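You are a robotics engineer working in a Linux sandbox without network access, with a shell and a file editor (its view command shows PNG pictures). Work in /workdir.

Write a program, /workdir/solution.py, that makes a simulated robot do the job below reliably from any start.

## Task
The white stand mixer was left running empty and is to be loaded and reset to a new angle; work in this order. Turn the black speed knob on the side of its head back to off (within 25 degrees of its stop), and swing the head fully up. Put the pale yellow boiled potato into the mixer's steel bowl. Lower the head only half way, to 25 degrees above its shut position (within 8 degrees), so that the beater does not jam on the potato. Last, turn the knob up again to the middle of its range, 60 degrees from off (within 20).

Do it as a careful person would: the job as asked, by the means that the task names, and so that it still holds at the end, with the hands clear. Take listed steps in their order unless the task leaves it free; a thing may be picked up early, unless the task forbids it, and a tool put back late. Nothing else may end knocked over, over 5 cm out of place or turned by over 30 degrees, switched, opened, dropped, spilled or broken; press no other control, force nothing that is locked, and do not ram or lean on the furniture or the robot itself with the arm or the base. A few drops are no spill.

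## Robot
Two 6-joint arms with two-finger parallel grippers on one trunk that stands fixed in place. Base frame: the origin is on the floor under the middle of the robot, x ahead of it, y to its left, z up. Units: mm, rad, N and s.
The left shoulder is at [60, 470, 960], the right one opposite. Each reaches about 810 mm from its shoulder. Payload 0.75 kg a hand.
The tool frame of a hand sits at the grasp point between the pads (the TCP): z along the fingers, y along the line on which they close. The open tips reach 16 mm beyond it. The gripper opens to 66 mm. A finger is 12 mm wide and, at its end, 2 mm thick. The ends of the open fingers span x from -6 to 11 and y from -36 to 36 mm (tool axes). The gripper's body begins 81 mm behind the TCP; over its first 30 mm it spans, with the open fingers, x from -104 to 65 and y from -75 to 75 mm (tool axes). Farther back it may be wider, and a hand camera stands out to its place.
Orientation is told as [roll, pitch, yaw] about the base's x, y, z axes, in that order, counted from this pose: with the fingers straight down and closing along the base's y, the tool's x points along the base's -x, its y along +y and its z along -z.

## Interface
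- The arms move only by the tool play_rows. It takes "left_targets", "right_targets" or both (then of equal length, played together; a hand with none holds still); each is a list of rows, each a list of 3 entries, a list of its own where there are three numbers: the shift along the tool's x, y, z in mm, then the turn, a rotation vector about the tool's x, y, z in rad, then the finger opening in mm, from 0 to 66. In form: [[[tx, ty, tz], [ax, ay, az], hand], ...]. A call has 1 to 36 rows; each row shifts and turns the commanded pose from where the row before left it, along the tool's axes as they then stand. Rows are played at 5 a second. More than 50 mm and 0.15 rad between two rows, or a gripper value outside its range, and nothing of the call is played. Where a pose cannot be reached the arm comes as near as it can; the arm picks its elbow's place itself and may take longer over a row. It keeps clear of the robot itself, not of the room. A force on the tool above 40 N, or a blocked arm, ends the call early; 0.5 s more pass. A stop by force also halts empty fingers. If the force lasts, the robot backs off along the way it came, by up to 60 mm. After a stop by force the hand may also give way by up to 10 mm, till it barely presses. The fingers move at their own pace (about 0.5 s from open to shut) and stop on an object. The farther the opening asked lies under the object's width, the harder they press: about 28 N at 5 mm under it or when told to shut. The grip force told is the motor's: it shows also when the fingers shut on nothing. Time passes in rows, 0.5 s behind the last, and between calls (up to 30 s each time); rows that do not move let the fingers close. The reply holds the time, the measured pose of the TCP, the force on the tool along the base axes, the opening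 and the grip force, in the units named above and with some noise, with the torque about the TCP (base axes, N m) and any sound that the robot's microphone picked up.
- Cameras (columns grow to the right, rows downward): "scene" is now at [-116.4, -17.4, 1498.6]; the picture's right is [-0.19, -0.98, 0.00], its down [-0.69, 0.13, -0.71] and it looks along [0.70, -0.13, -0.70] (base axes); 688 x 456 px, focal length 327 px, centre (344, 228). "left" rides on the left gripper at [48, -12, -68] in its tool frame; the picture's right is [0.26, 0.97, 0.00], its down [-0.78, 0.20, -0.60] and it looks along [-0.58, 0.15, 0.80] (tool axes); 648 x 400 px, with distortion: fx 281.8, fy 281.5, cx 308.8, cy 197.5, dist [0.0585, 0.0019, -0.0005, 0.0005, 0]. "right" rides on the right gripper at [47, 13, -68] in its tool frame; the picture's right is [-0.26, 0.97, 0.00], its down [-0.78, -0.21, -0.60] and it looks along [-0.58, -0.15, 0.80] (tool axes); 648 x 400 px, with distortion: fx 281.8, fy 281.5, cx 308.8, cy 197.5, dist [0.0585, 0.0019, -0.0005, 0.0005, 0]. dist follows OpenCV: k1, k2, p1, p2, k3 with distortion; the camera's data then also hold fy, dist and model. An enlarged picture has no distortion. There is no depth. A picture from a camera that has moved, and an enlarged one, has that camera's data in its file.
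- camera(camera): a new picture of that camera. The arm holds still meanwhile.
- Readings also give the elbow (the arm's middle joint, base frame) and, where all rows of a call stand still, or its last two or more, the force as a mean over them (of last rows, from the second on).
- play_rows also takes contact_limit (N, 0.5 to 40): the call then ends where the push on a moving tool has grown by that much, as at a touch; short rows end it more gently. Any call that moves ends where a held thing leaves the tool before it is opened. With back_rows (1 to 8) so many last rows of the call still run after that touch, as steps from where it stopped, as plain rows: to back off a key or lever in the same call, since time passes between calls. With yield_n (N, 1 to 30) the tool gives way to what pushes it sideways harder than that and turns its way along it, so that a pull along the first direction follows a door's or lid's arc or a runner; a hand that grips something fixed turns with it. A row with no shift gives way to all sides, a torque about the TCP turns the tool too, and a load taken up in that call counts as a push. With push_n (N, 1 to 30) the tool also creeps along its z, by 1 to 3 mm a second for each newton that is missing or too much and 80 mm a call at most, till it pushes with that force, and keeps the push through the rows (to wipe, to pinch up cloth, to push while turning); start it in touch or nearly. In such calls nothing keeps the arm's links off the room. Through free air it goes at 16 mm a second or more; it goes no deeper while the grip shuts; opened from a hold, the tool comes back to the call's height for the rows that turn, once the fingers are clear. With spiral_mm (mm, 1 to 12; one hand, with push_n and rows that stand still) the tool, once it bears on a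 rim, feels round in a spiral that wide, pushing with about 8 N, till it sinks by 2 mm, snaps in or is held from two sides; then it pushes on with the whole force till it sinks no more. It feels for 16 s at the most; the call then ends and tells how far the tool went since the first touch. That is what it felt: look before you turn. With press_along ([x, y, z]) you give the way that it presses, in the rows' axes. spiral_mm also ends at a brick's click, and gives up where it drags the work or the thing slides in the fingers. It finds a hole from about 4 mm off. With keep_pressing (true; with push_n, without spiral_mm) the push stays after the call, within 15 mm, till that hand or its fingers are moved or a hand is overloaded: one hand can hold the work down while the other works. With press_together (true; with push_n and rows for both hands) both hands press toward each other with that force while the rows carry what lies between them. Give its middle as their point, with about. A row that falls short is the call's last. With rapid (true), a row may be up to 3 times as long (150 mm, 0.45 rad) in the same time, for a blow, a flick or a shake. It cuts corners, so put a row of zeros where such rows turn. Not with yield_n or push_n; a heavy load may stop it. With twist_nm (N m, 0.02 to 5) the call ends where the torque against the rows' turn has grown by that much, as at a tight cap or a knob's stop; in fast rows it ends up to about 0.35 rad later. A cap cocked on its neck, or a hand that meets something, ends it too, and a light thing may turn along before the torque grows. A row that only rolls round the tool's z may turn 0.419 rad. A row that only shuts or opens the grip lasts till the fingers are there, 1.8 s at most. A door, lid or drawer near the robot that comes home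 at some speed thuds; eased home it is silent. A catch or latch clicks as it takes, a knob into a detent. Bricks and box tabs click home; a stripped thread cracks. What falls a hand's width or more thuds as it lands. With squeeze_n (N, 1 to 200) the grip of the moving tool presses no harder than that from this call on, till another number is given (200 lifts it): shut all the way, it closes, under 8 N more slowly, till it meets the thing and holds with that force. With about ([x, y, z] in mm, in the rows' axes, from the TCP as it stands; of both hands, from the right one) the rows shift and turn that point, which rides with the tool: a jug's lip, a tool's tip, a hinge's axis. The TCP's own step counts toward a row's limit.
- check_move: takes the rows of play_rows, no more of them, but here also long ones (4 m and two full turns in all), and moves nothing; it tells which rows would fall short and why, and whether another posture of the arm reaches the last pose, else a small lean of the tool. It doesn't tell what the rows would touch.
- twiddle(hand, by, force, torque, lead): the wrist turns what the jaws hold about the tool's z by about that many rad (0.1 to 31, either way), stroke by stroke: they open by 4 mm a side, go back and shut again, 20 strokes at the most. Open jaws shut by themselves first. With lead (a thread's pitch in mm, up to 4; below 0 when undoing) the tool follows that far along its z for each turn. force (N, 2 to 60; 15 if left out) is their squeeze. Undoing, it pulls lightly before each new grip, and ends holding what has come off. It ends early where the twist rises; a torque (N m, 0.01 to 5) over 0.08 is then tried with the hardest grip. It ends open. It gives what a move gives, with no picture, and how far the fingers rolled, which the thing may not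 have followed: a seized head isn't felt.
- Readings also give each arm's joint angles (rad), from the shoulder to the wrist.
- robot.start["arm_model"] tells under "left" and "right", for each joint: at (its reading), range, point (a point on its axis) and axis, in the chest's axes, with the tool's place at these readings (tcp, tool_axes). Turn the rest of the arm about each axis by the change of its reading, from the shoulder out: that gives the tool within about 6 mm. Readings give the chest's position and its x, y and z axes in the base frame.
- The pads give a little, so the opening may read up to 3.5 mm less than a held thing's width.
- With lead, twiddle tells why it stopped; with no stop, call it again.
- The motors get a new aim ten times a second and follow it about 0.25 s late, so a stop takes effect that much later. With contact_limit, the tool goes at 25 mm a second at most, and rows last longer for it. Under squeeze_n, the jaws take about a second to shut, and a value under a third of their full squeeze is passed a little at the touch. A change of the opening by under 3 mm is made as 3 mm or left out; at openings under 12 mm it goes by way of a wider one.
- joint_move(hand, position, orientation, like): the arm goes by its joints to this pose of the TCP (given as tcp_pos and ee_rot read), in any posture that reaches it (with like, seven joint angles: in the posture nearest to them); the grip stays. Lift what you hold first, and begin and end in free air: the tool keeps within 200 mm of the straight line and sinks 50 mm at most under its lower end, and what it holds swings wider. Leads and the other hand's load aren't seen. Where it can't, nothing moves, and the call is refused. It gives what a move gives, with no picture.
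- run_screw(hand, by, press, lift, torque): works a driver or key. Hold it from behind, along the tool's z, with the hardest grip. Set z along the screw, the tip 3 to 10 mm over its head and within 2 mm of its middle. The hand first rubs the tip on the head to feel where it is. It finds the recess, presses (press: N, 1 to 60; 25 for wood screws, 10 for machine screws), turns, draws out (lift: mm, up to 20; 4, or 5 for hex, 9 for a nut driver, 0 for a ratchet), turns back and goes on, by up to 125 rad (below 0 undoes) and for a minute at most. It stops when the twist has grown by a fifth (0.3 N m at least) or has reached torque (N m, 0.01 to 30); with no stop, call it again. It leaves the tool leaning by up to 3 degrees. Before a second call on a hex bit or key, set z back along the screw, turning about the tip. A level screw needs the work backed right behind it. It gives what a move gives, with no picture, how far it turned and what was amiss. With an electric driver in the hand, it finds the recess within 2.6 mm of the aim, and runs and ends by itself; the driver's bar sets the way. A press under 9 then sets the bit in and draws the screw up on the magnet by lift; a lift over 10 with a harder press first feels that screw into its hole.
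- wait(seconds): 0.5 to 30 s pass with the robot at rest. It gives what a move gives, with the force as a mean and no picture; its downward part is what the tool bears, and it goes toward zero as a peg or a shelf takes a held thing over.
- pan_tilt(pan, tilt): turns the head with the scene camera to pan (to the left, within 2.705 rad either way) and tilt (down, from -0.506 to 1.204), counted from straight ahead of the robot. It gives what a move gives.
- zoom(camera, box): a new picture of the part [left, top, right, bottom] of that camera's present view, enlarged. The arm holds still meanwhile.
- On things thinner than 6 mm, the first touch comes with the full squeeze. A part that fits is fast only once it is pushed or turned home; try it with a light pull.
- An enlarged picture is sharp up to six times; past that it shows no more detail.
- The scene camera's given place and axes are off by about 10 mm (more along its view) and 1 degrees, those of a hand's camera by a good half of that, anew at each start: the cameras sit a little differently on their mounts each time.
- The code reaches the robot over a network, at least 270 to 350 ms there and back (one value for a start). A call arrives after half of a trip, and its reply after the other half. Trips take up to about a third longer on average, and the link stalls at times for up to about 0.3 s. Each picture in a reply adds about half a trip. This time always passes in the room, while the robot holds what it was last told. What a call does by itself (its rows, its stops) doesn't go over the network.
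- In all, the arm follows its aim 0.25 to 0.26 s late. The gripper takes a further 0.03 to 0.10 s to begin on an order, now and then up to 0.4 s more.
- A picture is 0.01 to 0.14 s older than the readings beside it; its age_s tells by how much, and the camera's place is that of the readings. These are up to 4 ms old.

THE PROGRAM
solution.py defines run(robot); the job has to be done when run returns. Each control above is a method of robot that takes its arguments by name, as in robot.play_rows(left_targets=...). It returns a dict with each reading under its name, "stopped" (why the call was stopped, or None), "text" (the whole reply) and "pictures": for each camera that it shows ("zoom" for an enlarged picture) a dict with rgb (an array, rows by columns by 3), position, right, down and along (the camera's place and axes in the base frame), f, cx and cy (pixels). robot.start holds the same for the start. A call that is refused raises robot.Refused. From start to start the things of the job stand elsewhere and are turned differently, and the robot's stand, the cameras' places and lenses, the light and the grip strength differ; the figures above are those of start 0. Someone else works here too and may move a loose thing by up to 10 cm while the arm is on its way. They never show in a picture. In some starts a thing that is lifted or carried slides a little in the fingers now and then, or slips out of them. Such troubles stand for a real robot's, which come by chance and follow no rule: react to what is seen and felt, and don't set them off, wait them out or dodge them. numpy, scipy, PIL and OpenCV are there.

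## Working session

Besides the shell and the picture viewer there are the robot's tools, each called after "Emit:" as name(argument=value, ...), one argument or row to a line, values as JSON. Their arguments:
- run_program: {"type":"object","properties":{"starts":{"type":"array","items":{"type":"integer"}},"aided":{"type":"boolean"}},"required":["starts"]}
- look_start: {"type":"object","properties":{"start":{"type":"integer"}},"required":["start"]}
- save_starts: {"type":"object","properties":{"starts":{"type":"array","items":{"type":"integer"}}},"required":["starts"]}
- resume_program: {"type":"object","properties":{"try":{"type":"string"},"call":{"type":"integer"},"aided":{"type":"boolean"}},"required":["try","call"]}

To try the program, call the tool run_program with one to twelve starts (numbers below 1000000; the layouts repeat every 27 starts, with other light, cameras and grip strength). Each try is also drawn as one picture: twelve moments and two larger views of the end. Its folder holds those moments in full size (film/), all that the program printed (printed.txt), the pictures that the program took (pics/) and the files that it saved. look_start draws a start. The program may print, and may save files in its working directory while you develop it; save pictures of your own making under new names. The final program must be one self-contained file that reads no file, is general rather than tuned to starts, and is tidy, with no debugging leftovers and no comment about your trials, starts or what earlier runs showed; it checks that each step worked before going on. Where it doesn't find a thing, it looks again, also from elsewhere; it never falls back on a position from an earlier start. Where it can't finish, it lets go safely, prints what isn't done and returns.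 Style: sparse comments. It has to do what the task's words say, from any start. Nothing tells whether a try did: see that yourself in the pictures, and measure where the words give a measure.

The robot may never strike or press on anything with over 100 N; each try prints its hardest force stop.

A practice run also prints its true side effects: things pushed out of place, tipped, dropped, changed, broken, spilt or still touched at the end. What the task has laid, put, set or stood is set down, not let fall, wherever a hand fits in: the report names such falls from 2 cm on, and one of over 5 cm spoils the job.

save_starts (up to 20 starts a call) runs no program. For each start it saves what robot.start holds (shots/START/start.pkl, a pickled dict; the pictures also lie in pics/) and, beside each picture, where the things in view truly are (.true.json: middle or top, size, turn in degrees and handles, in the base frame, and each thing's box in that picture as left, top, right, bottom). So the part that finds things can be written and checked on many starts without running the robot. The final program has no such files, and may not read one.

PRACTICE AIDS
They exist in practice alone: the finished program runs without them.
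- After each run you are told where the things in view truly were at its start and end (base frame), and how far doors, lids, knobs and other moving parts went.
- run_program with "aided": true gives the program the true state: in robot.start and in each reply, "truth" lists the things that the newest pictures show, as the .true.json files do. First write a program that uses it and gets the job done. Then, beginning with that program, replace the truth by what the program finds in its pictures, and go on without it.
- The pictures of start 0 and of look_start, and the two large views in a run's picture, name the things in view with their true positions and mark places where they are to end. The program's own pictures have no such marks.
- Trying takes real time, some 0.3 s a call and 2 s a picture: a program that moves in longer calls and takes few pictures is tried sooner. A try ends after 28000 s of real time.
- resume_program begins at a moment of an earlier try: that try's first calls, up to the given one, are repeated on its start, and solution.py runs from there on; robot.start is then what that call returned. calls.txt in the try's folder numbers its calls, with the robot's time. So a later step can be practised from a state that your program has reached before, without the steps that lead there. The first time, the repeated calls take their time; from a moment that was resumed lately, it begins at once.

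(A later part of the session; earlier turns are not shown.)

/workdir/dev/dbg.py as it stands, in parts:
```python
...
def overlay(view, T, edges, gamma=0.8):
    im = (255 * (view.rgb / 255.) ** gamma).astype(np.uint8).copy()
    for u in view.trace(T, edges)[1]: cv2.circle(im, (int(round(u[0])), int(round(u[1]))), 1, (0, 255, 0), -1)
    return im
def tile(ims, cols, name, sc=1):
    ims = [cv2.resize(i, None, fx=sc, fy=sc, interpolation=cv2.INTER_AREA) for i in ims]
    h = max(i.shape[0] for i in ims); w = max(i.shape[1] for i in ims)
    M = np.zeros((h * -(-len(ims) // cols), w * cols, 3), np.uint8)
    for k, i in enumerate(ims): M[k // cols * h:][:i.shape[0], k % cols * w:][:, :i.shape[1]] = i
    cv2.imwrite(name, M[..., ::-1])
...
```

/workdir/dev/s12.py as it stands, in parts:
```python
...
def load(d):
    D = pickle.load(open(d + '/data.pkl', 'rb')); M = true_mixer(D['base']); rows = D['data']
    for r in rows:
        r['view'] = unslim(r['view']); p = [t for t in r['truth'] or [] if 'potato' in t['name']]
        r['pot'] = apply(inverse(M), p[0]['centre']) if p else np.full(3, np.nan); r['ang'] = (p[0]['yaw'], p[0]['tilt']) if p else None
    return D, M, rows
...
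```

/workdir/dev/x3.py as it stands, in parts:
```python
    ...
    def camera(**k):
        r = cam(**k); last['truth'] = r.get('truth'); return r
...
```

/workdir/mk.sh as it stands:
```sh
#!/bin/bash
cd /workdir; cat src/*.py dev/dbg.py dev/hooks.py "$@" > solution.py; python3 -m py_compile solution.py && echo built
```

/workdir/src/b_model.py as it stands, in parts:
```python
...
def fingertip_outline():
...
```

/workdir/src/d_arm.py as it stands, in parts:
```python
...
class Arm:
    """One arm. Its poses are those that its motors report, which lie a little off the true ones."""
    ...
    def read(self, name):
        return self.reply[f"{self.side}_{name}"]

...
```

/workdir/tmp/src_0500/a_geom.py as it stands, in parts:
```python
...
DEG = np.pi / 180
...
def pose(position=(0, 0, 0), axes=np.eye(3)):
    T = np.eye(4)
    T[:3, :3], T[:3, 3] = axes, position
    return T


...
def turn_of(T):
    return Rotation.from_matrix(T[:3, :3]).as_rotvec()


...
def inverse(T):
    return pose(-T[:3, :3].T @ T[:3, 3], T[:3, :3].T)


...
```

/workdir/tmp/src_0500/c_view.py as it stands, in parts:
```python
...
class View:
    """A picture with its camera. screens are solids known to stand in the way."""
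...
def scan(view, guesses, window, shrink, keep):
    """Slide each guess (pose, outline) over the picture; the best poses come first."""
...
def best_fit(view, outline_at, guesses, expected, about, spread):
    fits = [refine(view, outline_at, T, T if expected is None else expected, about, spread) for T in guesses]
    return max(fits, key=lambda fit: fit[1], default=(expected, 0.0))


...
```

View /workdir/runs/043_start180/log.jpg

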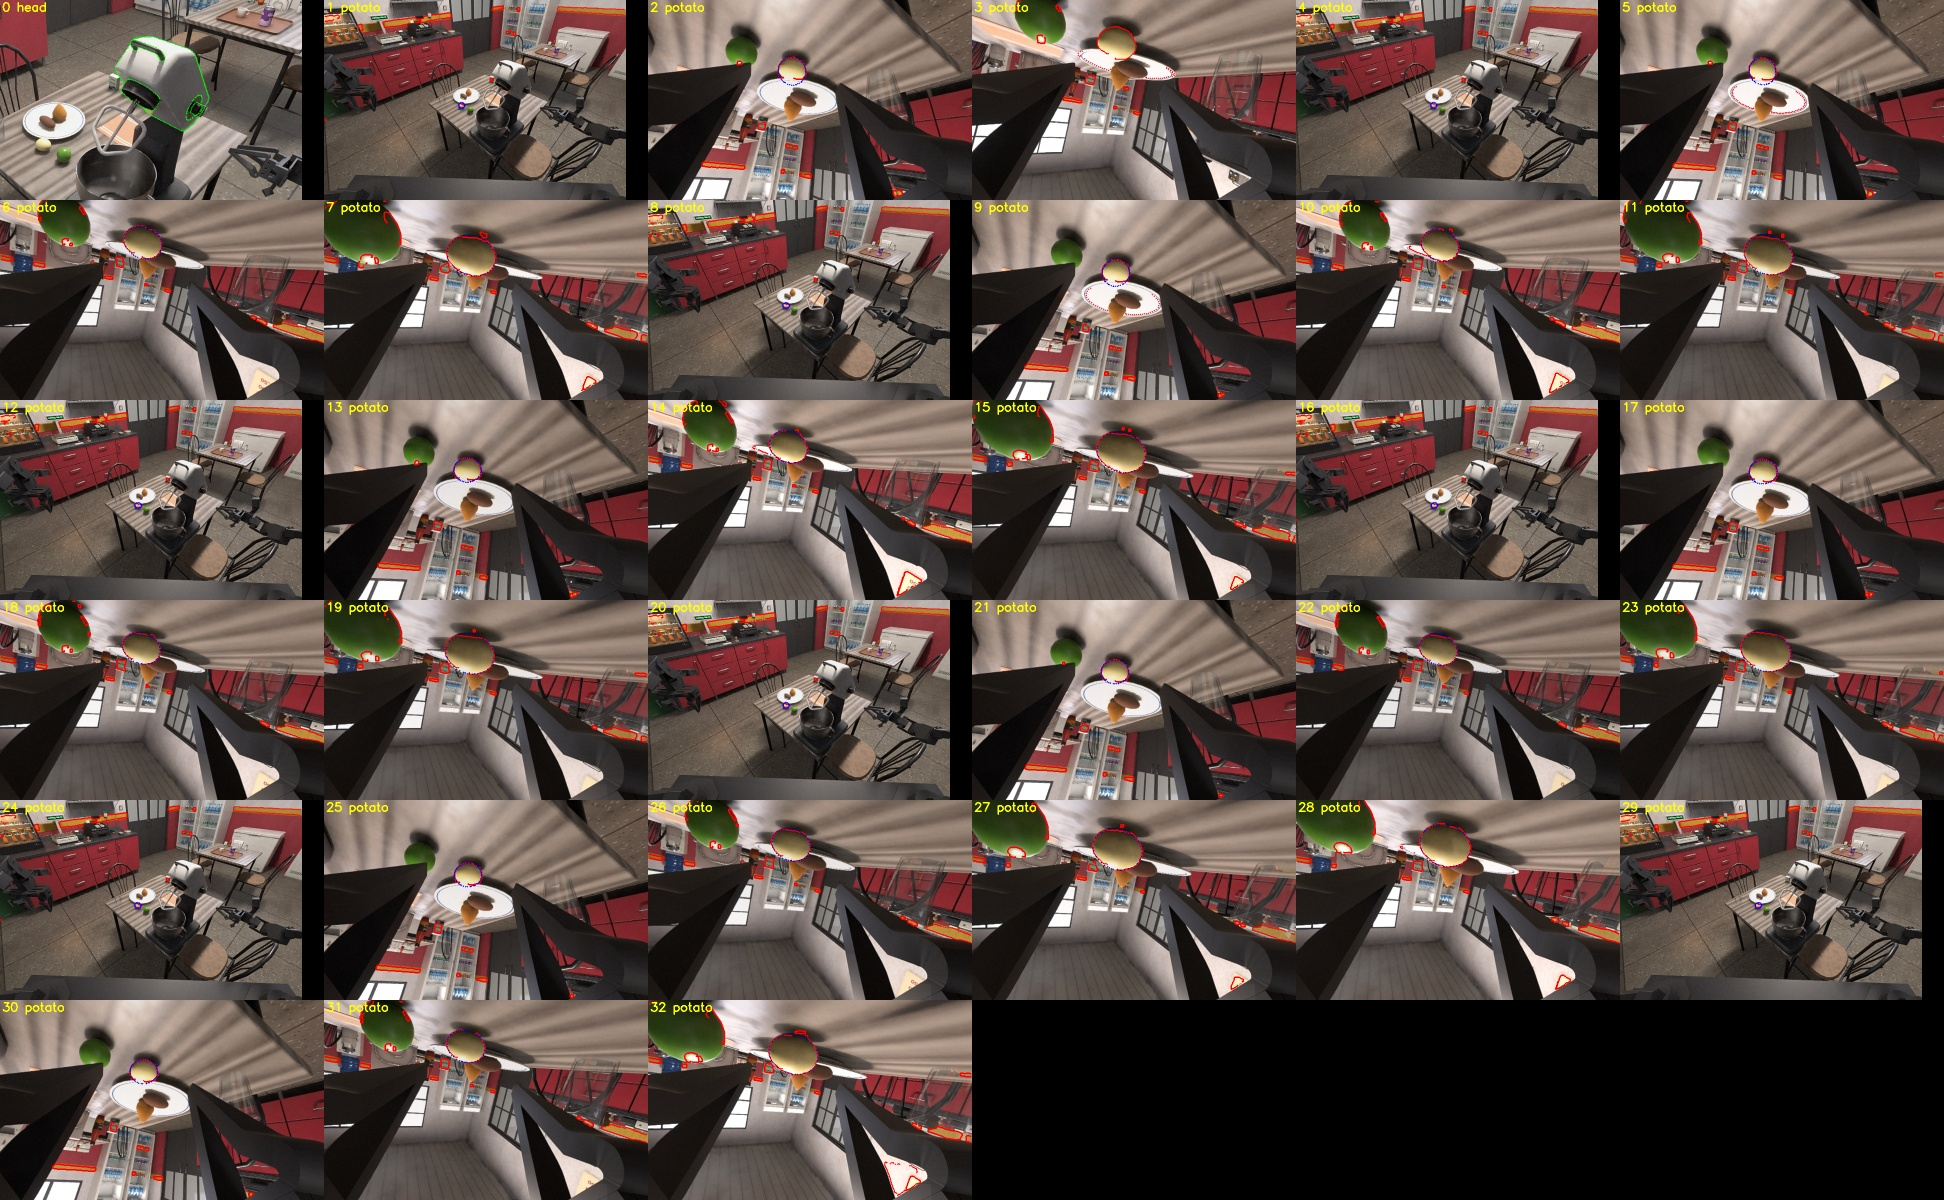

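```bash
cd /workdir && python3 - <<'EOF'
import pickle, numpy as np
np.set_printoptions(precision=2, suppress=True, linewidth=200)
S = pickle.load(open('shots/180/start.pkl','rb'))
m = S['arm_model']['left']
for k,v in m.items(): print(k, np.array(v))
print(S['chest position'])
EOF
grep -h "potato middle" runs/0[3-4]*/printed.txt 2>/dev/null | head -3; ls runs/043_start180
```

```text
at [-0.   -0.34  0.    1.59  0.    1.9  -0.  ]
range [[-3.05  3.05]
 [-1.82  1.22]
 [ 0.    0.  ]
 [ 0.03  3.11]
 [-3.05  3.05]
 [-1.83  2.2 ]
 [-3.05  3.05]]
point [[ 60.  470.  -48. ]
 [ 60.  470.    0. ]
 [ 60.  470.    0. ]
 [ 16.9 469.9 302.8]
 [206.6 470.3 366.2]
 [301.5 470.5 397.9]
 [300.7 470.4 293.1]]
axis [[ 0.    0.   -1.  ]
 [-0.    1.    0.  ]
 [ 0.    0.    0.  ]
 [-0.    1.    0.  ]
 [-0.95 -0.   -0.32]
 [-0.    1.   -0.  ]
 [ 0.01  0.    1.  ]]
slides [False False False False False False False]
tcp [300.  470.4 198.1]
tool_axes [[-1.    0.    0.01]
 [ 0.    1.   -0.  ]
 [-0.01 -0.   -1.  ]]
[0.1, 0.1, 960.1]
calls.txt
film
film.png
full.txt
l00.jpg
l01.jpg
l02.jpg
l03.jpg
l04.jpg
l05.jpg
l06.jpg
l07.jpg
l08.jpg
l09.jpg
l10.jpg
l11.jpg
l12.jpg
l13.jpg
l14.jpg
l15.jpg
l16.jpg
l17.jpg
l18.jpg
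l19.jpg
l20.jpg
l21.jpg
l22.jpg
l23.jpg
l24.jpg
l25.jpg
l26.jpg
l27.jpg
l28.jpg
l29.jpg
l30.jpg
l31.jpg
l32.jpg
log.jpg
pics
printed.txt
rec.pkl
solution.py
```

```bash
cd /workdir && ./mk.sh
```

```text
built
```

Emit:
run_program(
  starts=[201,202,203,204,205,206,207,208,209,210,211,212],
)

```text
start 201: the program ran to its end; ended at 304 s after 145 calls; force stops 0; side effects: none; picture: runs/044_start201/film.png
truly, at the start (base frame, mm): stand mixer speed dial middle [539.0, -232.0, 1048.0], turned to 60.0 degrees (shut 0.0, open 120.0); stand mixer head middle [538.0, -128.0, 1046.0], turned to -0.0 degrees (shut 0.0, open 50.0); boiled potato middle [657.0, 183.0, 781.0], turned -155.0 degrees; mixer bowl middle [468.0, -84.0, 876.0], turned -135.0 degrees
truly, at the end (base frame, mm): stand mixer speed dial middle [558.0, -251.0, 1063.0], turned to 59.8 degrees (shut 0.0, open 120.0); stand mixer head middle [561.0, -150.0, 1091.0], turned to 23.6 degrees (shut 0.0, open 50.0); boiled potato middle [476.0, -82.0, 829.0], turned 170.0 degrees; mixer bowl middle [468.0, -84.0, 876.0], turned -135.0 degrees; stand mixer beater middle [464.0, -54.0, 982.0], turned to 16907.3 degrees (shut 0.0, open 180.0); stand mixer middle [530.0, -120.0, 872.0], turned -135.0 degrees
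truly, parts that move: stand mixer speed dial turns from 0 (shut) to 120 (open) degrees: 60 at the start, -0 to 63.3 on the way, 59.8 at the end; stand mixer head turns from 0 (shut) to 50 (open) degrees: -0 at the start, -0 to 50 on the way, 23.6 at the end; stand mixer beater turns from 0 (shut) to 180 (open) degrees: 7013.4 at the start, 7013.4 to 16907.3 on the way, 16907.3 at the end
Done.

start 202: the program ran to its end; ended at 328 s after 162 calls; force stops 0; side effects: none; picture: runs/044_start202/film.png
truly, at the start (base frame, mm): stand mixer speed dial middle [539.0, -232.0, 1048.0], turned to 60.0 degrees (shut 0.0, open 120.0); stand mixer head middle [538.0, -128.0, 1046.0], turned to -0.0 degrees (shut 0.0, open 50.0); boiled potato middle [646.0, 221.0, 781.0], turned 53.0 degrees; mixer bowl middle [468.0, -84.0, 876.0], turned -135.0 degrees
truly, at the end (base frame, mm): stand mixer speed dial middle [557.0, -250.0, 1063.0], turned to 59.9 degrees (shut 0.0, open 120.0); stand mixer head middle [560.0, -149.0, 1090.0], turned to 22.9 degrees (shut 0.0, open 50.0); boiled potato middle [491.0, -67.0, 829.0], turned -6.0 degrees; mixer bowl middle [468.0, -83.0, 876.0], turned -135.0 degrees; stand mixer beater middle [465.0, -54.0, 979.0], turned to 16032.5 degrees (shut 0.0, open 180.0); stand mixer middle [530.0, -120.0, 872.0], turned -135.0 degrees
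truly, parts that move: stand mixer speed dial turns from 0 (shut) to 120 (open) degrees: 60 at the start, 0 to 62.2 on the way, 59.9 at the end; stand mixer head turns from 0 (shut) to 50 (open) degrees: -0 at the start, -0 to 50 on the way, 22.9 at the end; stand mixer beater turns from 0 (shut) to 180 (open) degrees: 7114.2 at the start, 7114.2 to 16032.5 on the way, 16032.5 at the end
Done.

start 203: the program ran to its end; ended at 342 s after 173 calls; force stops 1, the hardest at 40 N; side effects: none; picture: runs/044_start203/film.png
truly, at the start (base frame, mm): stand mixer speed dial middle [539.0, -161.0, 1048.0], turned to 60.0 degrees (shut 0.0, open 120.0); stand mixer head middle [538.0, -57.0, 1046.0], turned to -0.0 degrees (shut 0.0, open 50.0); boiled potato middle [689.0, 279.0, 781.0], turned -46.0 degrees; mixer bowl middle [468.0, -13.0, 876.0], turned -135.0 degrees
truly, at the end (base frame, mm): stand mixer speed dial middle [558.0, -180.0, 1063.0], turned to 60.1 degrees (shut 0.0, open 120.0); stand mixer head middle [560.0, -79.0, 1090.0], turned to 23.3 degrees (shut 0.0, open 50.0); boiled potato middle [495.0, 21.0, 829.0], turned -163.0 degrees; mixer bowl middle [468.0, -13.0, 876.0], turned -135.0 degrees; stand mixer beater middle [465.0, 16.0, 981.0], turned to 16291.7 degrees (shut 0.0, open 180.0); stand mixer middle [530.0, -50.0, 872.0], turned -135.0 degrees
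truly, parts that move: stand mixer speed dial turns from 0 (shut) to 120 (open) degrees: 60 at the start, -0 to 60.3 on the way, 60.1 at the end; stand mixer head turns from 0 (shut) to 50 (open) degrees: -0 at the start, -0 to 50 on the way, 23.3 at the end; stand mixer beater turns from 0 (shut) to 180 (open) degrees: 7161 at the start, 7161 to 16291.7 on the way, 16291.7 at the end
  !! right t 110.6 stopped in row 3 (right hand): the force on the tool passed its limit at 40 N (the readings
Trying to put the potato into the bowl: the potato is not where it was
Done.

start 204: the program ran to its end; ended at 334 s after 166 calls; force stops 1, the hardest at 40 N; side effects: none; picture: runs/044_start204/film.png
truly, at the start (base frame, mm): stand mixer speed dial middle [539.0, -161.0, 1048.0], turned to 60.0 degrees (shut 0.0, open 120.0); stand mixer head middle [538.0, -57.0, 1046.0], turned to -0.0 degrees (shut 0.0, open 50.0); boiled potato middle [633.0, 279.0, 781.0], turned 42.0 degrees; mixer bowl middle [468.0, -13.0, 876.0], turned -135.0 degrees
truly, at the end (base frame, mm): stand mixer speed dial middle [560.0, -182.0, 1064.0], turned to 60.1 degrees (shut 0.0, open 120.0); stand mixer head middle [563.0, -82.0, 1094.0], turned to 25.6 degrees (shut 0.0, open 50.0); boiled potato middle [482.0, -9.0, 829.0], turned 4.0 degrees; mixer bowl middle [468.0, -13.0, 876.0], turned -135.0 degrees; stand mixer beater middle [464.0, 16.0, 990.0], turned to 17252.9 degrees (shut 0.0, open 180.0); stand mixer middle [530.0, -50.0, 872.0], turned -135.0 degrees
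truly, parts that move: stand mixer speed dial turns from 0 (shut) to 120 (open) degrees: 60 at the start, 0 to 61.4 on the way, 60.1 at the end; stand mixer head turns from 0 (shut) to 50 (open) degrees: -0 at the start, -0 to 50 on the way, 25.6 at the end; stand mixer beater turns from 0 (shut) to 180 (open) degrees: 6898.2 at the start, 6898.2 to 17252.9 on the way, 17252.9 at the end
  !! right t 117.3 stopped in row 3 (right hand): the force on the tool passed its limit at 40 N (the readings
Done.

start 205: the program ran to its end; ended at 368 s after 175 calls; force stops 1, the hardest at 40 N; side effects: none; picture: runs/044_start205/film.png
truly, at the start (base frame, mm): stand mixer speed dial middle [504.0, -196.0, 1048.0], turned to 60.0 degrees (shut 0.0, open 120.0); stand mixer head middle [503.0, -92.0, 1046.0], turned to -0.0 degrees (shut 0.0, open 50.0); boiled potato middle [619.0, 236.0, 781.0], turned -23.0 degrees; mixer bowl middle [433.0, -48.0, 876.0], turned -135.0 degrees
truly, at the end (base frame, mm): stand mixer speed dial middle [522.0, -215.0, 1063.0], turned to 59.9 degrees (shut 0.0, open 120.0); stand mixer head middle [524.0, -114.0, 1090.0], turned to 22.8 degrees (shut 0.0, open 50.0); boiled potato middle [471.0, -24.0, 831.0], turned -131.0 degrees; mixer bowl middle [433.0, -48.0, 876.0], turned -135.0 degrees; stand mixer beater middle [429.0, -19.0, 979.0], turned to 16342.1 degrees (shut 0.0, open 180.0); stand mixer middle [495.0, -85.0, 872.0], turned -135.0 degrees
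truly, parts that move: stand mixer speed dial turns from 0 (shut) to 120 (open) degrees: 60 at the start, -0 to 62.2 on the way, 59.9 at the end; stand mixer head turns from 0 (shut) to 50 (open) degrees: -0 at the start, -0 to 50 on the way, 22.8 at the end; stand mixer beater turns from 0 (shut) to 180 (open) degrees: 7049.4 at the start, 7049.4 to 16342.1 on the way, 16342.1 at the end
  !! right t 72.0 stopped in row 4 (right hand): the force on the tool passed its limit at 40 N (the readings 
  !! left t 110.5 stopped in row 9 (left hand): the held thing left the tool; the commanded pose is now the me
Trying to put the potato into the bowl: the potato slipped out
  !! left t 151.2 stopped in row 9 (left hand): the held thing left the tool; the commanded pose is now the me
Trying to put the potato into the bowl: the potato slipped out
Done.

start 206: the program ran to its end; ended at 302 s after 145 calls; force stops 0; side effects: none; picture: runs/044_start206/film.png
truly, at the start (base frame, mm): stand mixer speed dial middle [539.0, -232.0, 1048.0], turned to 60.0 degrees (shut 0.0, open 120.0); stand mixer head middle [538.0, -128.0, 1046.0], turned to -0.0 degrees (shut 0.0, open 50.0); boiled potato middle [554.0, 130.0, 781.0], turned -135.0 degrees; mixer bowl middle [468.0, -84.0, 876.0], turned -135.0 degrees
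truly, at the end (base frame, mm): stand mixer speed dial middle [558.0, -251.0, 1064.0], turned to 60.1 degrees (shut 0.0, open 120.0); stand mixer head middle [561.0, -151.0, 1092.0], turned to 24.2 degrees (shut 0.0, open 50.0); boiled potato middle [502.0, -55.0, 830.0], turned 43.0 degrees; mixer bowl middle [468.0, -83.0, 876.0], turned -135.0 degrees; stand mixer beater middle [465.0, -54.0, 984.0], turned to 16734.5 degrees (shut 0.0, open 180.0); stand mixer middle [530.0, -120.0, 872.0], turned -135.0 degrees
truly, parts that move: stand mixer speed dial turns from 0 (shut) to 120 (open) degrees: 60 at the start, -0 to 60.2 on the way, 60.1 at the end; stand mixer head turns from 0 (shut) to 50 (open) degrees: -0 at the start, -0 to 50 on the way, 24.2 at the end; stand mixer beater turns from 0 (shut) to 180 (open) degrees: 7053 at the start, 7053 to 16734.5 on the way, 16734.5 at the end
Done.

start 207: the program ran to its end; ended at 300 s after 151 calls; force stops 2, the hardest at 40 N; side effects: boiled potato was let fall 2 cm into its place; picture: runs/044_start207/film.png
truly, at the start (base frame, mm): stand mixer speed dial middle [539.0, -232.0, 1048.0], turned to 60.0 degrees (shut 0.0, open 120.0); stand mixer head middle [538.0, -128.0, 1046.0], turned to -0.0 degrees (shut 0.0, open 50.0); boiled potato middle [698.0, 183.0, 781.0], turned 151.0 degrees; mixer bowl middle [468.0, -84.0, 876.0], turned -135.0 degrees
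truly, at the end (base frame, mm): stand mixer speed dial middle [555.0, -248.0, 1062.0], turned to 60.2 degrees (shut 0.0, open 120.0); stand mixer head middle [557.0, -147.0, 1086.0], turned to 20.7 degrees (shut 0.0, open 50.0); boiled potato middle [497.0, -35.0, 829.0], turned 36.0 degrees; mixer bowl middle [474.0, -71.0, 876.0], turned -134.0 degrees; stand mixer beater middle [465.0, -55.0, 970.0], turned to 16574.1 degrees (shut 0.0, open 180.0); stand mixer middle [530.0, -120.0, 872.0], turned -135.0 degrees
truly, parts that move: stand mixer speed dial turns from 0 (shut) to 120 (open) degrees: 60 at the start, 0 to 60.8 on the way, 60.2 at the end; stand mixer head turns from 0 (shut) to 50 (open) degrees: -0 at the start, -0 to 50 on the way, 20.7 at the end; stand mixer beater turns from 0 (shut) to 180 (open) degrees: 7189.8 at the start, 7189.8 to 16574.1 on the way, 16574.1 at the end
  !! right t 22.5 stopped in row 7 (right hand): the force on the tool passed its limit at 40 N (the readings 
  !! right t 282.9 stopped in row 7 (right hand): the force on the tool passed its limit at 40 N (the readings
Done.

start 208: the program ran to its end; ended at 341 s after 165 calls; force stops 0; side effects: none; picture: runs/044_start208/film.png
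truly, at the start (base frame, mm): stand mixer speed dial middle [539.0, -161.0, 1048.0], turned to 60.0 degrees (shut 0.0, open 120.0); stand mixer head middle [538.0, -57.0, 1046.0], turned to -0.0 degrees (shut 0.0, open 50.0); boiled potato middle [637.0, 245.0, 781.0], turned 132.0 degrees; mixer bowl middle [468.0, -13.0, 876.0], turned -135.0 degrees
truly, at the end (base frame, mm): stand mixer speed dial middle [557.0, -179.0, 1063.0], turned to 60.1 degrees (shut 0.0, open 120.0); stand mixer head middle [560.0, -79.0, 1090.0], turned to 23.0 degrees (shut 0.0, open 50.0); boiled potato middle [506.0, 14.0, 830.0], turned 94.0 degrees; mixer bowl middle [468.0, -12.0, 876.0], turned -134.0 degrees; stand mixer beater middle [465.0, 16.0, 979.0], turned to 16684.1 degrees (shut 0.0, open 180.0); stand mixer middle [530.0, -50.0, 872.0], turned -135.0 degrees
truly, parts that move: stand mixer speed dial turns from 0 (shut) to 120 (open) degrees: 60 at the start, 0 to 61.4 on the way, 60.1 at the end; stand mixer head turns from 0 (shut) to 50 (open) degrees: -0 at the start, -0 to 50 on the way, 23 at the end; stand mixer beater turns from 0 (shut) to 180 (open) degrees: 7193.4 at the start, 7193.4 to 16684.1 on the way, 16684.1 at the end
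Done.

start 209: the program ran to its end; ended at 304 s after 150 calls; force stops 0; side effects: none; picture: runs/044_start209/film.png
truly, at the start (base frame, mm): stand mixer speed dial middle [539.0, -232.0, 1048.0], turned to 60.0 degrees (shut 0.0, open 120.0); stand mixer head middle [538.0, -128.0, 1046.0], turned to -0.0 degrees (shut 0.0, open 50.0); boiled potato middle [665.0, 216.0, 781.0], turned 12.0 degrees; mixer bowl middle [468.0, -84.0, 876.0], turned -135.0 degrees
truly, at the end (base frame, mm): stand mixer speed dial middle [558.0, -251.0, 1064.0], turned to 60.2 degrees (shut 0.0, open 120.0); stand mixer head middle [561.0, -151.0, 1092.0], turned to 24.0 degrees (shut 0.0, open 50.0); boiled potato middle [494.0, -65.0, 829.0], turned -101.0 degrees; mixer bowl middle [468.0, -84.0, 876.0], turned -135.0 degrees; stand mixer beater middle [465.0, -54.0, 984.0], turned to 16712.9 degrees (shut 0.0, open 180.0); stand mixer middle [530.0, -120.0, 872.0], turned -135.0 degrees
truly, parts that move: stand mixer speed dial turns from 0 (shut) to 120 (open) degrees: 60 at the start, 0 to 60.5 on the way, 60.2 at the end; stand mixer head turns from 0 (shut) to 50 (open) degrees: -0 at the start, -0 to 50 on the way, 24 at the end; stand mixer beater turns from 0 (shut) to 180 (open) degrees: 7373.4 at the start, 7373.4 to 16712.9 on the way, 16712.9 at the end
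Done.

start 210: the program ran to its end; ended at 351 s after 172 calls; force stops 0; side effects: none; picture: runs/044_start210/film.png
truly, at the start (base frame, mm): stand mixer speed dial middle [504.0, -196.0, 1048.0], turned to 60.0 degrees (shut 0.0, open 120.0); stand mixer head middle [503.0, -92.0, 1046.0], turned to -0.0 degrees (shut 0.0, open 50.0); boiled potato middle [593.0, 243.0, 781.0], turned 75.0 degrees; mixer bowl middle [433.0, -48.0, 876.0], turned -135.0 degrees
truly, at the end (base frame, mm): stand mixer speed dial middle [524.0, -216.0, 1064.0], turned to 60.2 degrees (shut 0.0, open 120.0); stand mixer head middle [527.0, -116.0, 1093.0], turned to 24.8 degrees (shut 0.0, open 50.0); boiled potato middle [460.0, -28.0, 829.0], turned 41.0 degrees; mixer bowl middle [433.0, -48.0, 876.0], turned -135.0 degrees; stand mixer beater middle [429.0, -19.0, 987.0], turned to 16622.9 degrees (shut 0.0, open 180.0); stand mixer middle [495.0, -85.0, 872.0], turned -135.0 degrees
truly, parts that move: stand mixer speed dial turns from 0 (shut) to 120 (open) degrees: 60 at the start, -0 to 61.2 on the way, 60.2 at the end; stand mixer head turns from 0 (shut) to 50 (open) degrees: -0 at the start, -0 to 50 on the way, 24.8 at the end; stand mixer beater turns from 0 (shut) to 180 (open) degrees: 6937.8 at the start, 6937.8 to 16622.9 on the way, 16622.9 at the end
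Trying to put the potato into the bowl: the potato is not where it was
Done.

start 211: the program ran to its end; ended at 340 s after 172 calls; force stops 0; side effects: none; picture: runs/044_start211/film.png
truly, at the start (base frame, mm): stand mixer speed dial middle [574.0, -196.0, 1048.0], turned to 60.0 degrees (shut 0.0, open 120.0); stand mixer head middle [574.0, -92.0, 1046.0], turned to -0.0 degrees (shut 0.0, open 50.0); boiled potato middle [679.0, 195.0, 781.0], turned 48.0 degrees; mixer bowl middle [503.0, -48.0, 876.0], turned -135.0 degrees
truly, at the end (base frame, mm): stand mixer speed dial middle [594.0, -216.0, 1064.0], turned to 60.1 degrees (shut 0.0, open 120.0); stand mixer head middle [597.0, -116.0, 1092.0], turned to 24.5 degrees (shut 0.0, open 50.0); boiled potato middle [518.0, -47.0, 829.0], turned 6.0 degrees; mixer bowl middle [503.0, -48.0, 876.0], turned -135.0 degrees; stand mixer beater middle [500.0, -19.0, 986.0], turned to 15874.1 degrees (shut 0.0, open 180.0); stand mixer middle [566.0, -85.0, 872.0], turned -135.0 degrees
truly, parts that move: stand mixer speed dial turns from 0 (shut) to 120 (open) degrees: 60 at the start, -0 to 61.5 on the way, 60.1 at the end; stand mixer head turns from 0 (shut) to 50 (open) degrees: -0 at the start, -0 to 50 on the way, 24.5 at the end; stand mixer beater turns from 0 (shut) to 180 (open) degrees: 7071 at the start, 7071 to 15874.1 on the way, 15874.1 at the end
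Trying to put the potato into the bowl: the potato is not where it was
Done.

start 212: the program ran to its end; ended at 296 s after 144 calls; force stops 0; side effects: none; picture: runs/044_start212/film.png
truly, at the start (base frame, mm): stand mixer speed dial middle [539.0, -232.0, 1048.0], turned to 60.0 degrees (shut 0.0, open 120.0); stand mixer head middle [538.0, -128.0, 1046.0], turned to -0.0 degrees (shut 0.0, open 50.0); boiled potato middle [649.0, 187.0, 781.0], turned 145.0 degrees; mixer bowl middle [468.0, -84.0, 876.0], turned -135.0 degrees
truly, at the end (base frame, mm): stand mixer speed dial middle [557.0, -250.0, 1063.0], turned to 60.0 degrees (shut 0.0, open 120.0); stand mixer head middle [560.0, -149.0, 1090.0], turned to 22.9 degrees (shut 0.0, open 50.0); boiled potato middle [506.0, -59.0, 830.0], turned 86.0 degrees; mixer bowl middle [468.0, -84.0, 876.0], turned -135.0 degrees; stand mixer beater middle [464.0, -54.0, 979.0], turned to 16828.1 degrees (shut 0.0, open 180.0); stand mixer middle [530.0, -120.0, 872.0], turned -135.0 degrees
truly, parts that move: stand mixer speed dial turns from 0 (shut) to 120 (open) degrees: 60 at the start, -0 to 60.2 on the way, 60 at the end; stand mixer head turns from 0 (shut) to 50 (open) degrees: -0 at the start, -0 to 50 on the way, 22.9 at the end; stand mixer beater turns from 0 (shut) to 180 (open) degrees: 7035 at the start, 7035 to 16828.1 on the way, 16828.1 at the end
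Done.
```

```bash
cd /workdir && cut -c1-420 runs/044_start207/full.txt; echo; grep -v "locate\|track" runs/044_start205/full.txt | cut -c1-330 | sed -n 8,36p
```

```text
 search 0.90 [ 624.9 -208.8  985.4]
 #0 head sup 0.89 angle 0.0 [-1.1 -0.2 -1.4  0.   0.   0.2]
 #1 locate sup 0.77 [-22.1 -14.8  11.7] [ 1.4 -2.8 -0.9]
 #2 locate sup 0.73 [ 2.8  0.5 -0.5] [-2.4 -3.2 -0.2]
 fin 58
  !! right t 22.5 stopped in row 7 (right hand): the force on the tool passed its limit at 40 N (the readings are from after the stop); the commanded pose is now the measured one [] F [-8.4 -5.6  2.1] q [0.25, 0.21, 0.0, 2.05, -0.7, -0.83, 1.64] time: 22.5|left_tcp_pos: [300.1, 470.6, 1158.6]|left_ee_rot: [-0.002, 0.007, 0.0]|left_ft_force: [-1.1, -0.7, -0.8]|left_wrist_torque: [0.06, -0.07, 0.01]|left_finger_gap: 66
 grip right 31.5 32.4 t 24.5
  .. right t 30.2 None ['heard: click'] F [-9.4 -4.7  4.3] q [0.25, 0.2, 0.0, 2.05, -0.69, -0.83, 0.56] 
 #3 locate sup 0.77 [5.  0.7 4.2] [1.6 1.5 0.8]
 fin -1
== set_knob t 37.6 peak F 19  gaps 66.0 66.0
 #4 locate sup 0.69 [-12.7   7.1 -11.8] [-1.1 -2.9 -0.5]
 #5 locate sup 0.63 [0.3 0.  1.7] [-0.2 -0.4 -0. ]
 grip right 6.6 33.1 t 55.2
== swing t 76.1 peak F 33  gaps 66.0 6.3
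 swing right 2.2/4.8/-20,1,15 10.1/3.9/-18,1,5 17.5/3.5/-16,1,-3 24.5/3.5/-15,-1,-3 31.5/3.5/-15,-3,-4 38.9/3.1/-10,-8,-8 45.1/1.9/-9,-13,-9 47.3/1.9/-11,-16,10 47.5/3.0/-14,-14,13 47.5/1.8/3,8,-32
 #6 head sup 0.84 angle 50.1 [2.1 0.2 1.9 0.  0.  0.4]
 #7 potato (array([691.4, 189.6, 781. ]), array([ 631.4, -280.5,    5.6]), -34)
 #8 potato (array([691.8, 191.6, 760.2]), array([  0.4,   2. , -20.8]), 134)
== choose_grasp t 93.9 peak F 18 (np.float64(156.2094896884425), 40, 0) gaps 66.0 66.0
 #9 potato (array([696.5, 185.8, 764.3]), array([ 4.7, -5.8,  4.1]), 134)
 #10 potato (array([698.4, 186. , 768.9]), array([1.9, 0.2, 4.6]), -46)
 grip left 55.9 5.9 t 112.5
== pick_potato t 122.0 peak F 32  gaps 55.9 66.0
 #11 potato (array([ 271.5,   14.8, 1019.1]), array([-0.5,  9.2, 12.9]), -110)
 #12 potato (array([ 269.9,   12.3, 1015.2]), array([-1.6, -2.5, -4. ]), 70)
 #13 potato (array([ 271.5,   11. , 1013.3]), array([ 1.6, -1.2, -1.9]), -40)
 #14 potato (array([ 270.6,   11. , 1013.2]), array([-0.9,  0. , -0. ]), 67)
 grip right 37.5 3.5 t 143.7
== hand_over t 152.9 peak F 19  gaps 66.0 37.4
 #15 locate sup 0.79 [16.  -5.5 -7.7] [ 0.3 -3.7 -2.7]
 #16 track 0.81 [ 4.5  2.3 -3.7] [-0.4 -0.5 -0.5]
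 #17 track 0.80 [-0.2 -3.6 -1. ] [ 0.4 -0.2 -0.2]
 #18 track 0.83 [ 0.1  0.3 -0.3] [-0.1 -0.1 -0. ]
 #19 track 0.95 [1.2 1.  0.3] [-0.3  0.5  0. ]
== put_in_bowl t 227.5 peak F 24 True gaps 66.0 54.4
 yellow in bowl 0.235
== potato_in_bowl t 228.8 peak F 5 True gaps 66.0 66.0
 #21 locate sup 0.67 [-17.7   2.  -14.6] [-1.1 -3.5 -0.1]
 #22 locate sup 0.57 [-1.7  0.3  2.3] [-0.4 -0.1 -0.1]
 grip right 6.5 33.1 t 250.2
== swing t 262.2 peak F 18  gaps 66.0 6.0
 swing right 45.1/-2.1/6,4,-17 37.5/-1.5/5,6,-0 30.8/-0.4/6,5,2 26.5/1.3/6,5,-1 23.8/2.9/6,6,-3 23.7/3.0/6,6,-2
 #23 head sup 0.80 angle 21.6 [-3.7 -1.3 -2.6  0.   0.  -0.5]
 #24 locate sup 0.79 [-0.3 -0.   1.5] [-0.5 -4.7 -0.9]
 #25 locate sup 0.74 [-0.5  0.1 -1.6] [0.1 0.2 0.6]
 fin -1
  !! right t 282.9 stopped in row 7 (right hand): the force on the tool passed its limit at 40 N (the readings are from after the stop); the commanded pose is now the measured one [] F [-7.7 -8.1 -0.3] q [0.2, 0.2, 0.0, 1.98, -0.83, -0.81, 1.08] time: 282.9|left_tcp_pos: [297.7, 472.0, 1162.3]|left_ee_rot: [0.002, 0.003, 0.01]|left_ft_force: [-0.3, 0.4, 0.1]|left_wrist_torque: [0.0, 0.01, 0.02]|left_finger_gap: 66.0|
 grip right 31.5 32.9 t 284.7
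  .. right t 288.6 None ['heard: click'] F [-4.5 -0.2 -0.2] q [0.2, 0.2, 0.0, 1.99, -0.83, -0.79, 2.14] 
 #26 locate sup 0.74 [-3.9 -0.7 -4.8] [-0.5  0.  -1.4]
 fin 59
== set_knob t 298.8 peak F 17  gaps 66.0 66.0
 #27 head sup 0.80 angle 20.8 [-0.9 -0.3 -0.4  0.   0.  -0.1]
Done.

 grip right 10.6 33.3 t 52.5
  !! right t 72.0 stopped in row 4 (right hand): the force on the tool passed its limit at 40 N (the readings are from after the stop); the commanded pose is now the measured one [] F [-0.9 -5.4 -6.3] q [0.94, 0.12, 0.0, 1.22, 2.34, -0.78, -0.02] time: 72.0|left_tcp_pos: [300.2, 470.2, 1158.3]|left_ee_rot: [0.0, 0.009, -0.001]|l
== swing t 72.0 peak F 22  gaps 65.9 10.6
 swing right 1.5/5.5/-21,-0,5 9.8/4.2/-17,-2,0 17.3/3.7/-17,-4,-3 24.6/3.4/-17,-7,-3 31.9/3.1/-15,-9,-2 39.4/2.6/-14,-14,2 45.0/1.8/-11,-16,1 49.0/0.0/-8,-20,2 49.7/0.4/-0,-7,4
 #6 head sup 0.80 angle 49.6 [ 1.7 -0.1  1.7  0.   0.   0.2]
 #7 potato (array([619. , 230. , 794.6]), array([ 559. , -240. ,    2.1]), 138)
 #8 potato (array([619. , 236.5, 783.2]), array([  0. ,   6.5, -11.4]), -3)
== choose_grasp t 90.6 peak F 19 (np.float64(127.32913658329085), 30, 0) gaps 65.9 65.6
 #9 potato (array([617. , 234.3, 777. ]), array([-1.9, -2.2, -6.2]), -12)
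 #10 potato (array([616.3, 233.6, 779.1]), array([-0.8, -0.7,  2.1]), -9)
 grip left 51.5 4.9 t 107.2
  !! left t 110.5 stopped in row 9 (left hand): the held thing left the tool; the commanded pose is now the measured one [] F [ 5.7 -1.8  2.7] q [0.31, 0.73, 0.0, 1.24, 0.44, 0.77, -0.88] time: 110.5|left_tcp_pos: [616.2, 232.2, 852.2]|left_ee_rot: [0.0, -0.527, -0.932]|left_ft_force: [5.7, -1.8, 2.7]|left_wrist_torque: [0.17, 0
Trying to put the potato into the bowl: the potato slipped out
 yellow in bowl 0.000
== potato_in_bowl t 126.8 peak F 22 False gaps 65.9 65.6
 #12 potato (array([593.8, 220.3, 799.4]), array([ 533.8, -249.7,    6.9]), 115)
 #13 potato (array([587.6, 233.8, 793.1]), array([-6.1, 13.5, -6.2]), 95)
== choose_grasp t 131.9 peak F 7 (np.float64(170.88298088388754), 30, 0) gaps 65.9 65.6
 #14 potato (array([592. , 225. , 790.7]), array([ 4.3, -8.8, -2.5]), 107)
 #15 potato (array([593.1, 223.6, 788.7]), array([ 1.2, -1.4, -2. ]), 110)
 grip left 50.9 7.0 t 147.9
  !! left t 151.2 stopped in row 9 (left hand): the held thing left the tool; the commanded pose is now the measured one [] F [ 9.9 -5.8  2.5] q [0.49, 0.62, 0.0, 1.4, -0.29, 0.62, 0.54] time: 151.2|left_tcp_pos: [596.7, 221.7, 868.6]|left_ee_rot: [-0.005, -0.543, -0.146]|left_ft_force: [9.9, -5.8, 2.5]|left_wrist_torque: [0.16,
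Trying to put the potato into the bowl: the potato slipped out
 yellow in bowl 0.000
== potato_in_bowl t 168.4 peak F 20 False gaps 65.9 65.6
 #17 potato (array([634.9, 196.6, 787.6]), array([ 574.9, -273.4,   -4.9]), 129)
 #18 potato (array([631.6, 200.1, 781.6]), array([-3.3,  3.4, -6. ]), -55)
== choose_grasp t 173.8 peak F 15 (np.float64(154.7215542454011), 30, 0) gaps 65.9 65.6
 #19 potato (array([630. , 197.2, 781. ]), array([-1.5, -2.9, -0.6]), 129)
```

View /workdir/runs/044_start207/log.jpg

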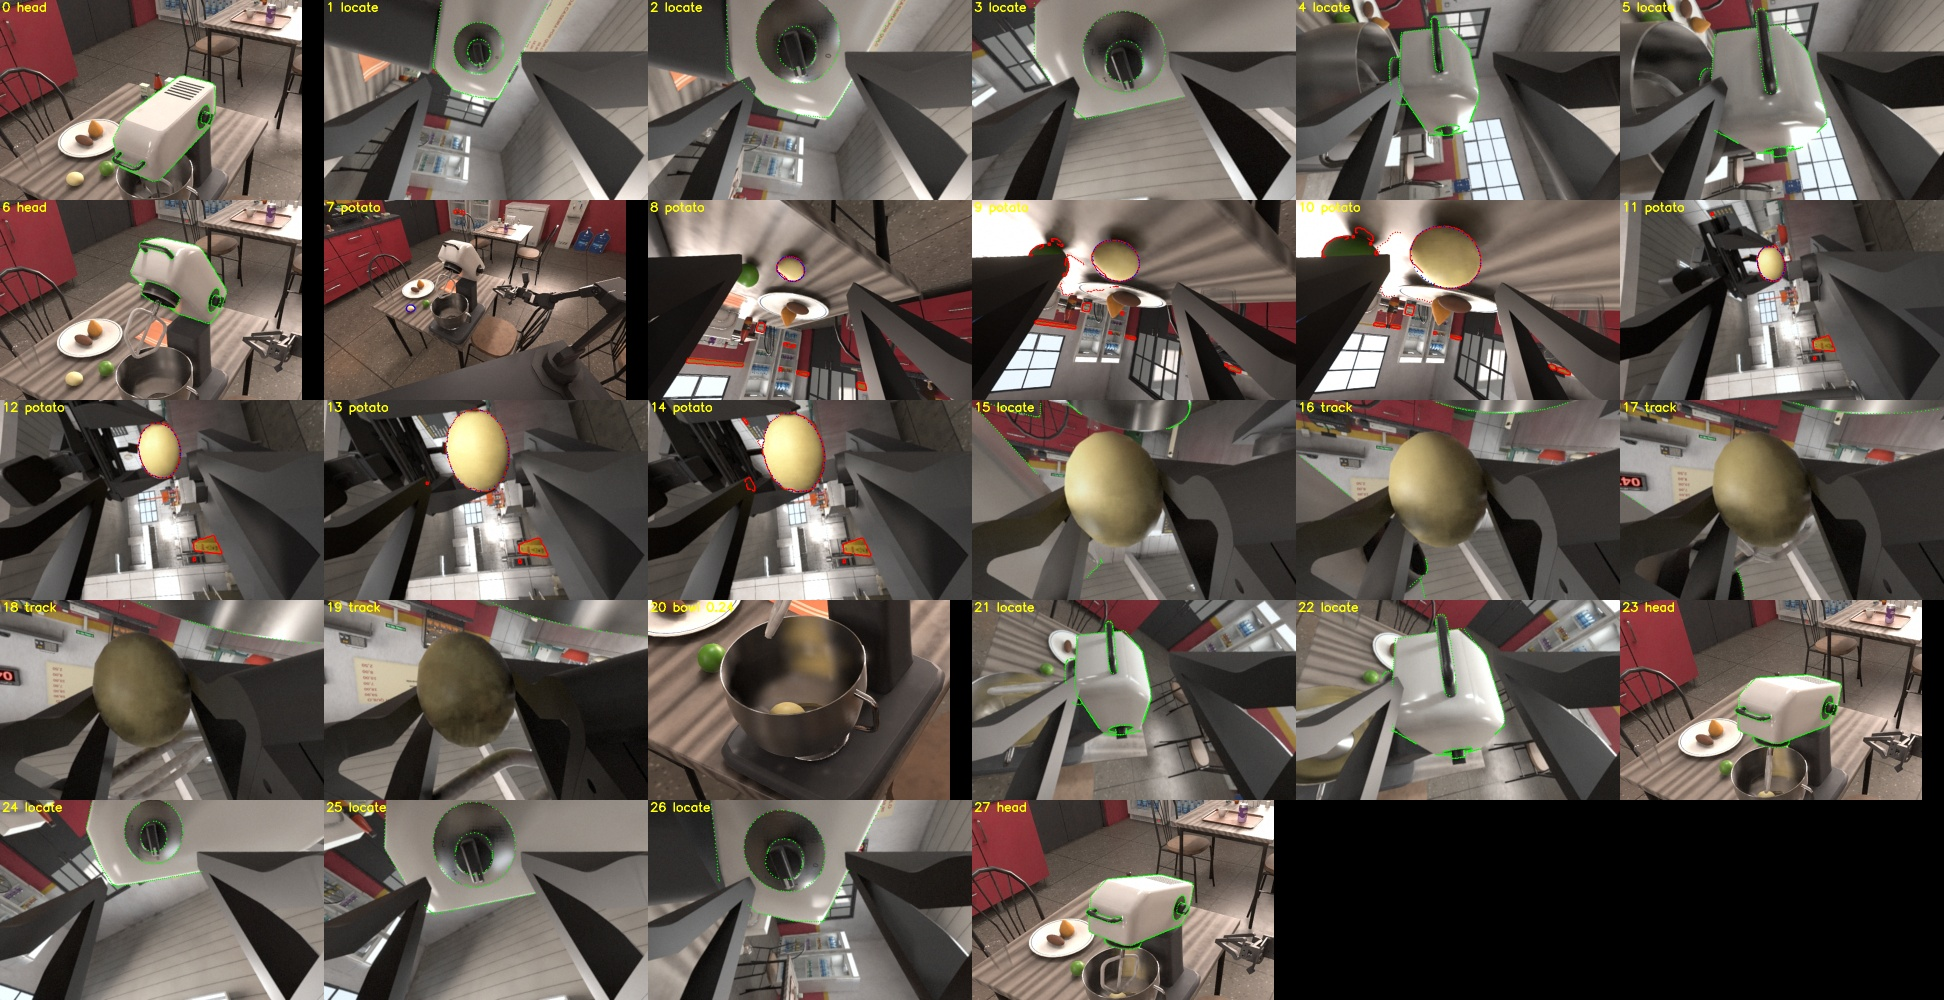

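Emit:
save_starts(
  starts=[207,190,191,181],
)

```text
shots/207: start.pkl, pics/000_scene.true.json, pics/000_right.true.json, pics/000_left.true.json
shots/190: start.pkl, pics/000_scene.true.json, pics/000_right.true.json, pics/000_left.true.json
shots/191: start.pkl, pics/000_scene.true.json, pics/000_right.true.json, pics/000_left.true.json
shots/181: start.pkl, pics/000_scene.true.json, pics/000_right.true.json, pics/000_left.true.json
```

```bash
cd /workdir && cat > dev/mt1.py <<'EOF'
import sys, pickle, glob, json, os
import numpy as np
exec(''.join(open(f).read() for f in sorted(glob.glob('/workdir/src/*.py'))) + open('/workdir/dev/dbg.py').read())
ims = []
for n in sys.argv[1:]:
    S = pickle.load(open(f'/workdir/shots/{n}/start.pkl', 'rb'))
    class R: start = S
    for side in ('left', 'right'):
        a = Arm(R, side, dict(S))
        view = View(S['pictures'][side], a.stated_mount)
        edges = fingertip_outline()
        guesses = [(pose(d * view.camera[:3, 2]), edges) for d in range(-16, 17, 2)]
        T, support = best_fit(view, lambda _: edges, scan(view, guesses, 56, 2, 4), np.eye(4), view.eye, (5, 0.008))
        print(n, side, 'sup %.2f' % support, a.mount[:3, 3] - a.stated_mount[:3, 3], turn_of(a.mount @ inverse(a.stated_mount)) / DEG, view.focal, view.centre)
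        im = overlay(view, T, edges, 0.6)
        ims.append(im)
tile(ims, 2, '/workdir/tmp/mt.png')
EOF
sleep 5; python3 dev/mt1.py 207 190 191 181
```

```text
207 left sup 0.95 [-3.37  4.21  6.41] [-0.12 -0.13 -0.07] [281.8 281.5] [308.8 197.5]
207 right sup 0.84 [-9.51  1.5  13.98] [-0.28  0.09  0.42] [281.8 281.5] [308.8 197.5]
190 left sup 1.00 [-2.47  2.49  8.19] [ 0.22  0.07 -0.26] [281.8 281.5] [308.8 197.5]
190 right sup 1.00 [-3.02  5.48 -1.78] [-0.35  0.02  0.5 ] [281.8 281.5] [308.8 197.5]
191 left sup 0.97 [ 3.16  2.1  -3.05] [ 0.24 -0.   -0.49] [281.8 281.5] [308.8 197.5]
191 right sup 1.00 [-1.31  3.12  4.71] [ 0.11 -0.09 -0.08] [281.8 281.5] [308.8 197.5]
181 left sup 1.00 [ 6.79 -3.74 -9.44] [ 0.11 -0.02 -0.14] [281.8 281.5] [308.8 197.5]
181 right sup 0.99 [ 3.4   1.03 -7.1 ] [-0.28  0.02  0.36] [281.8 281.5] [308.8 197.5]
```

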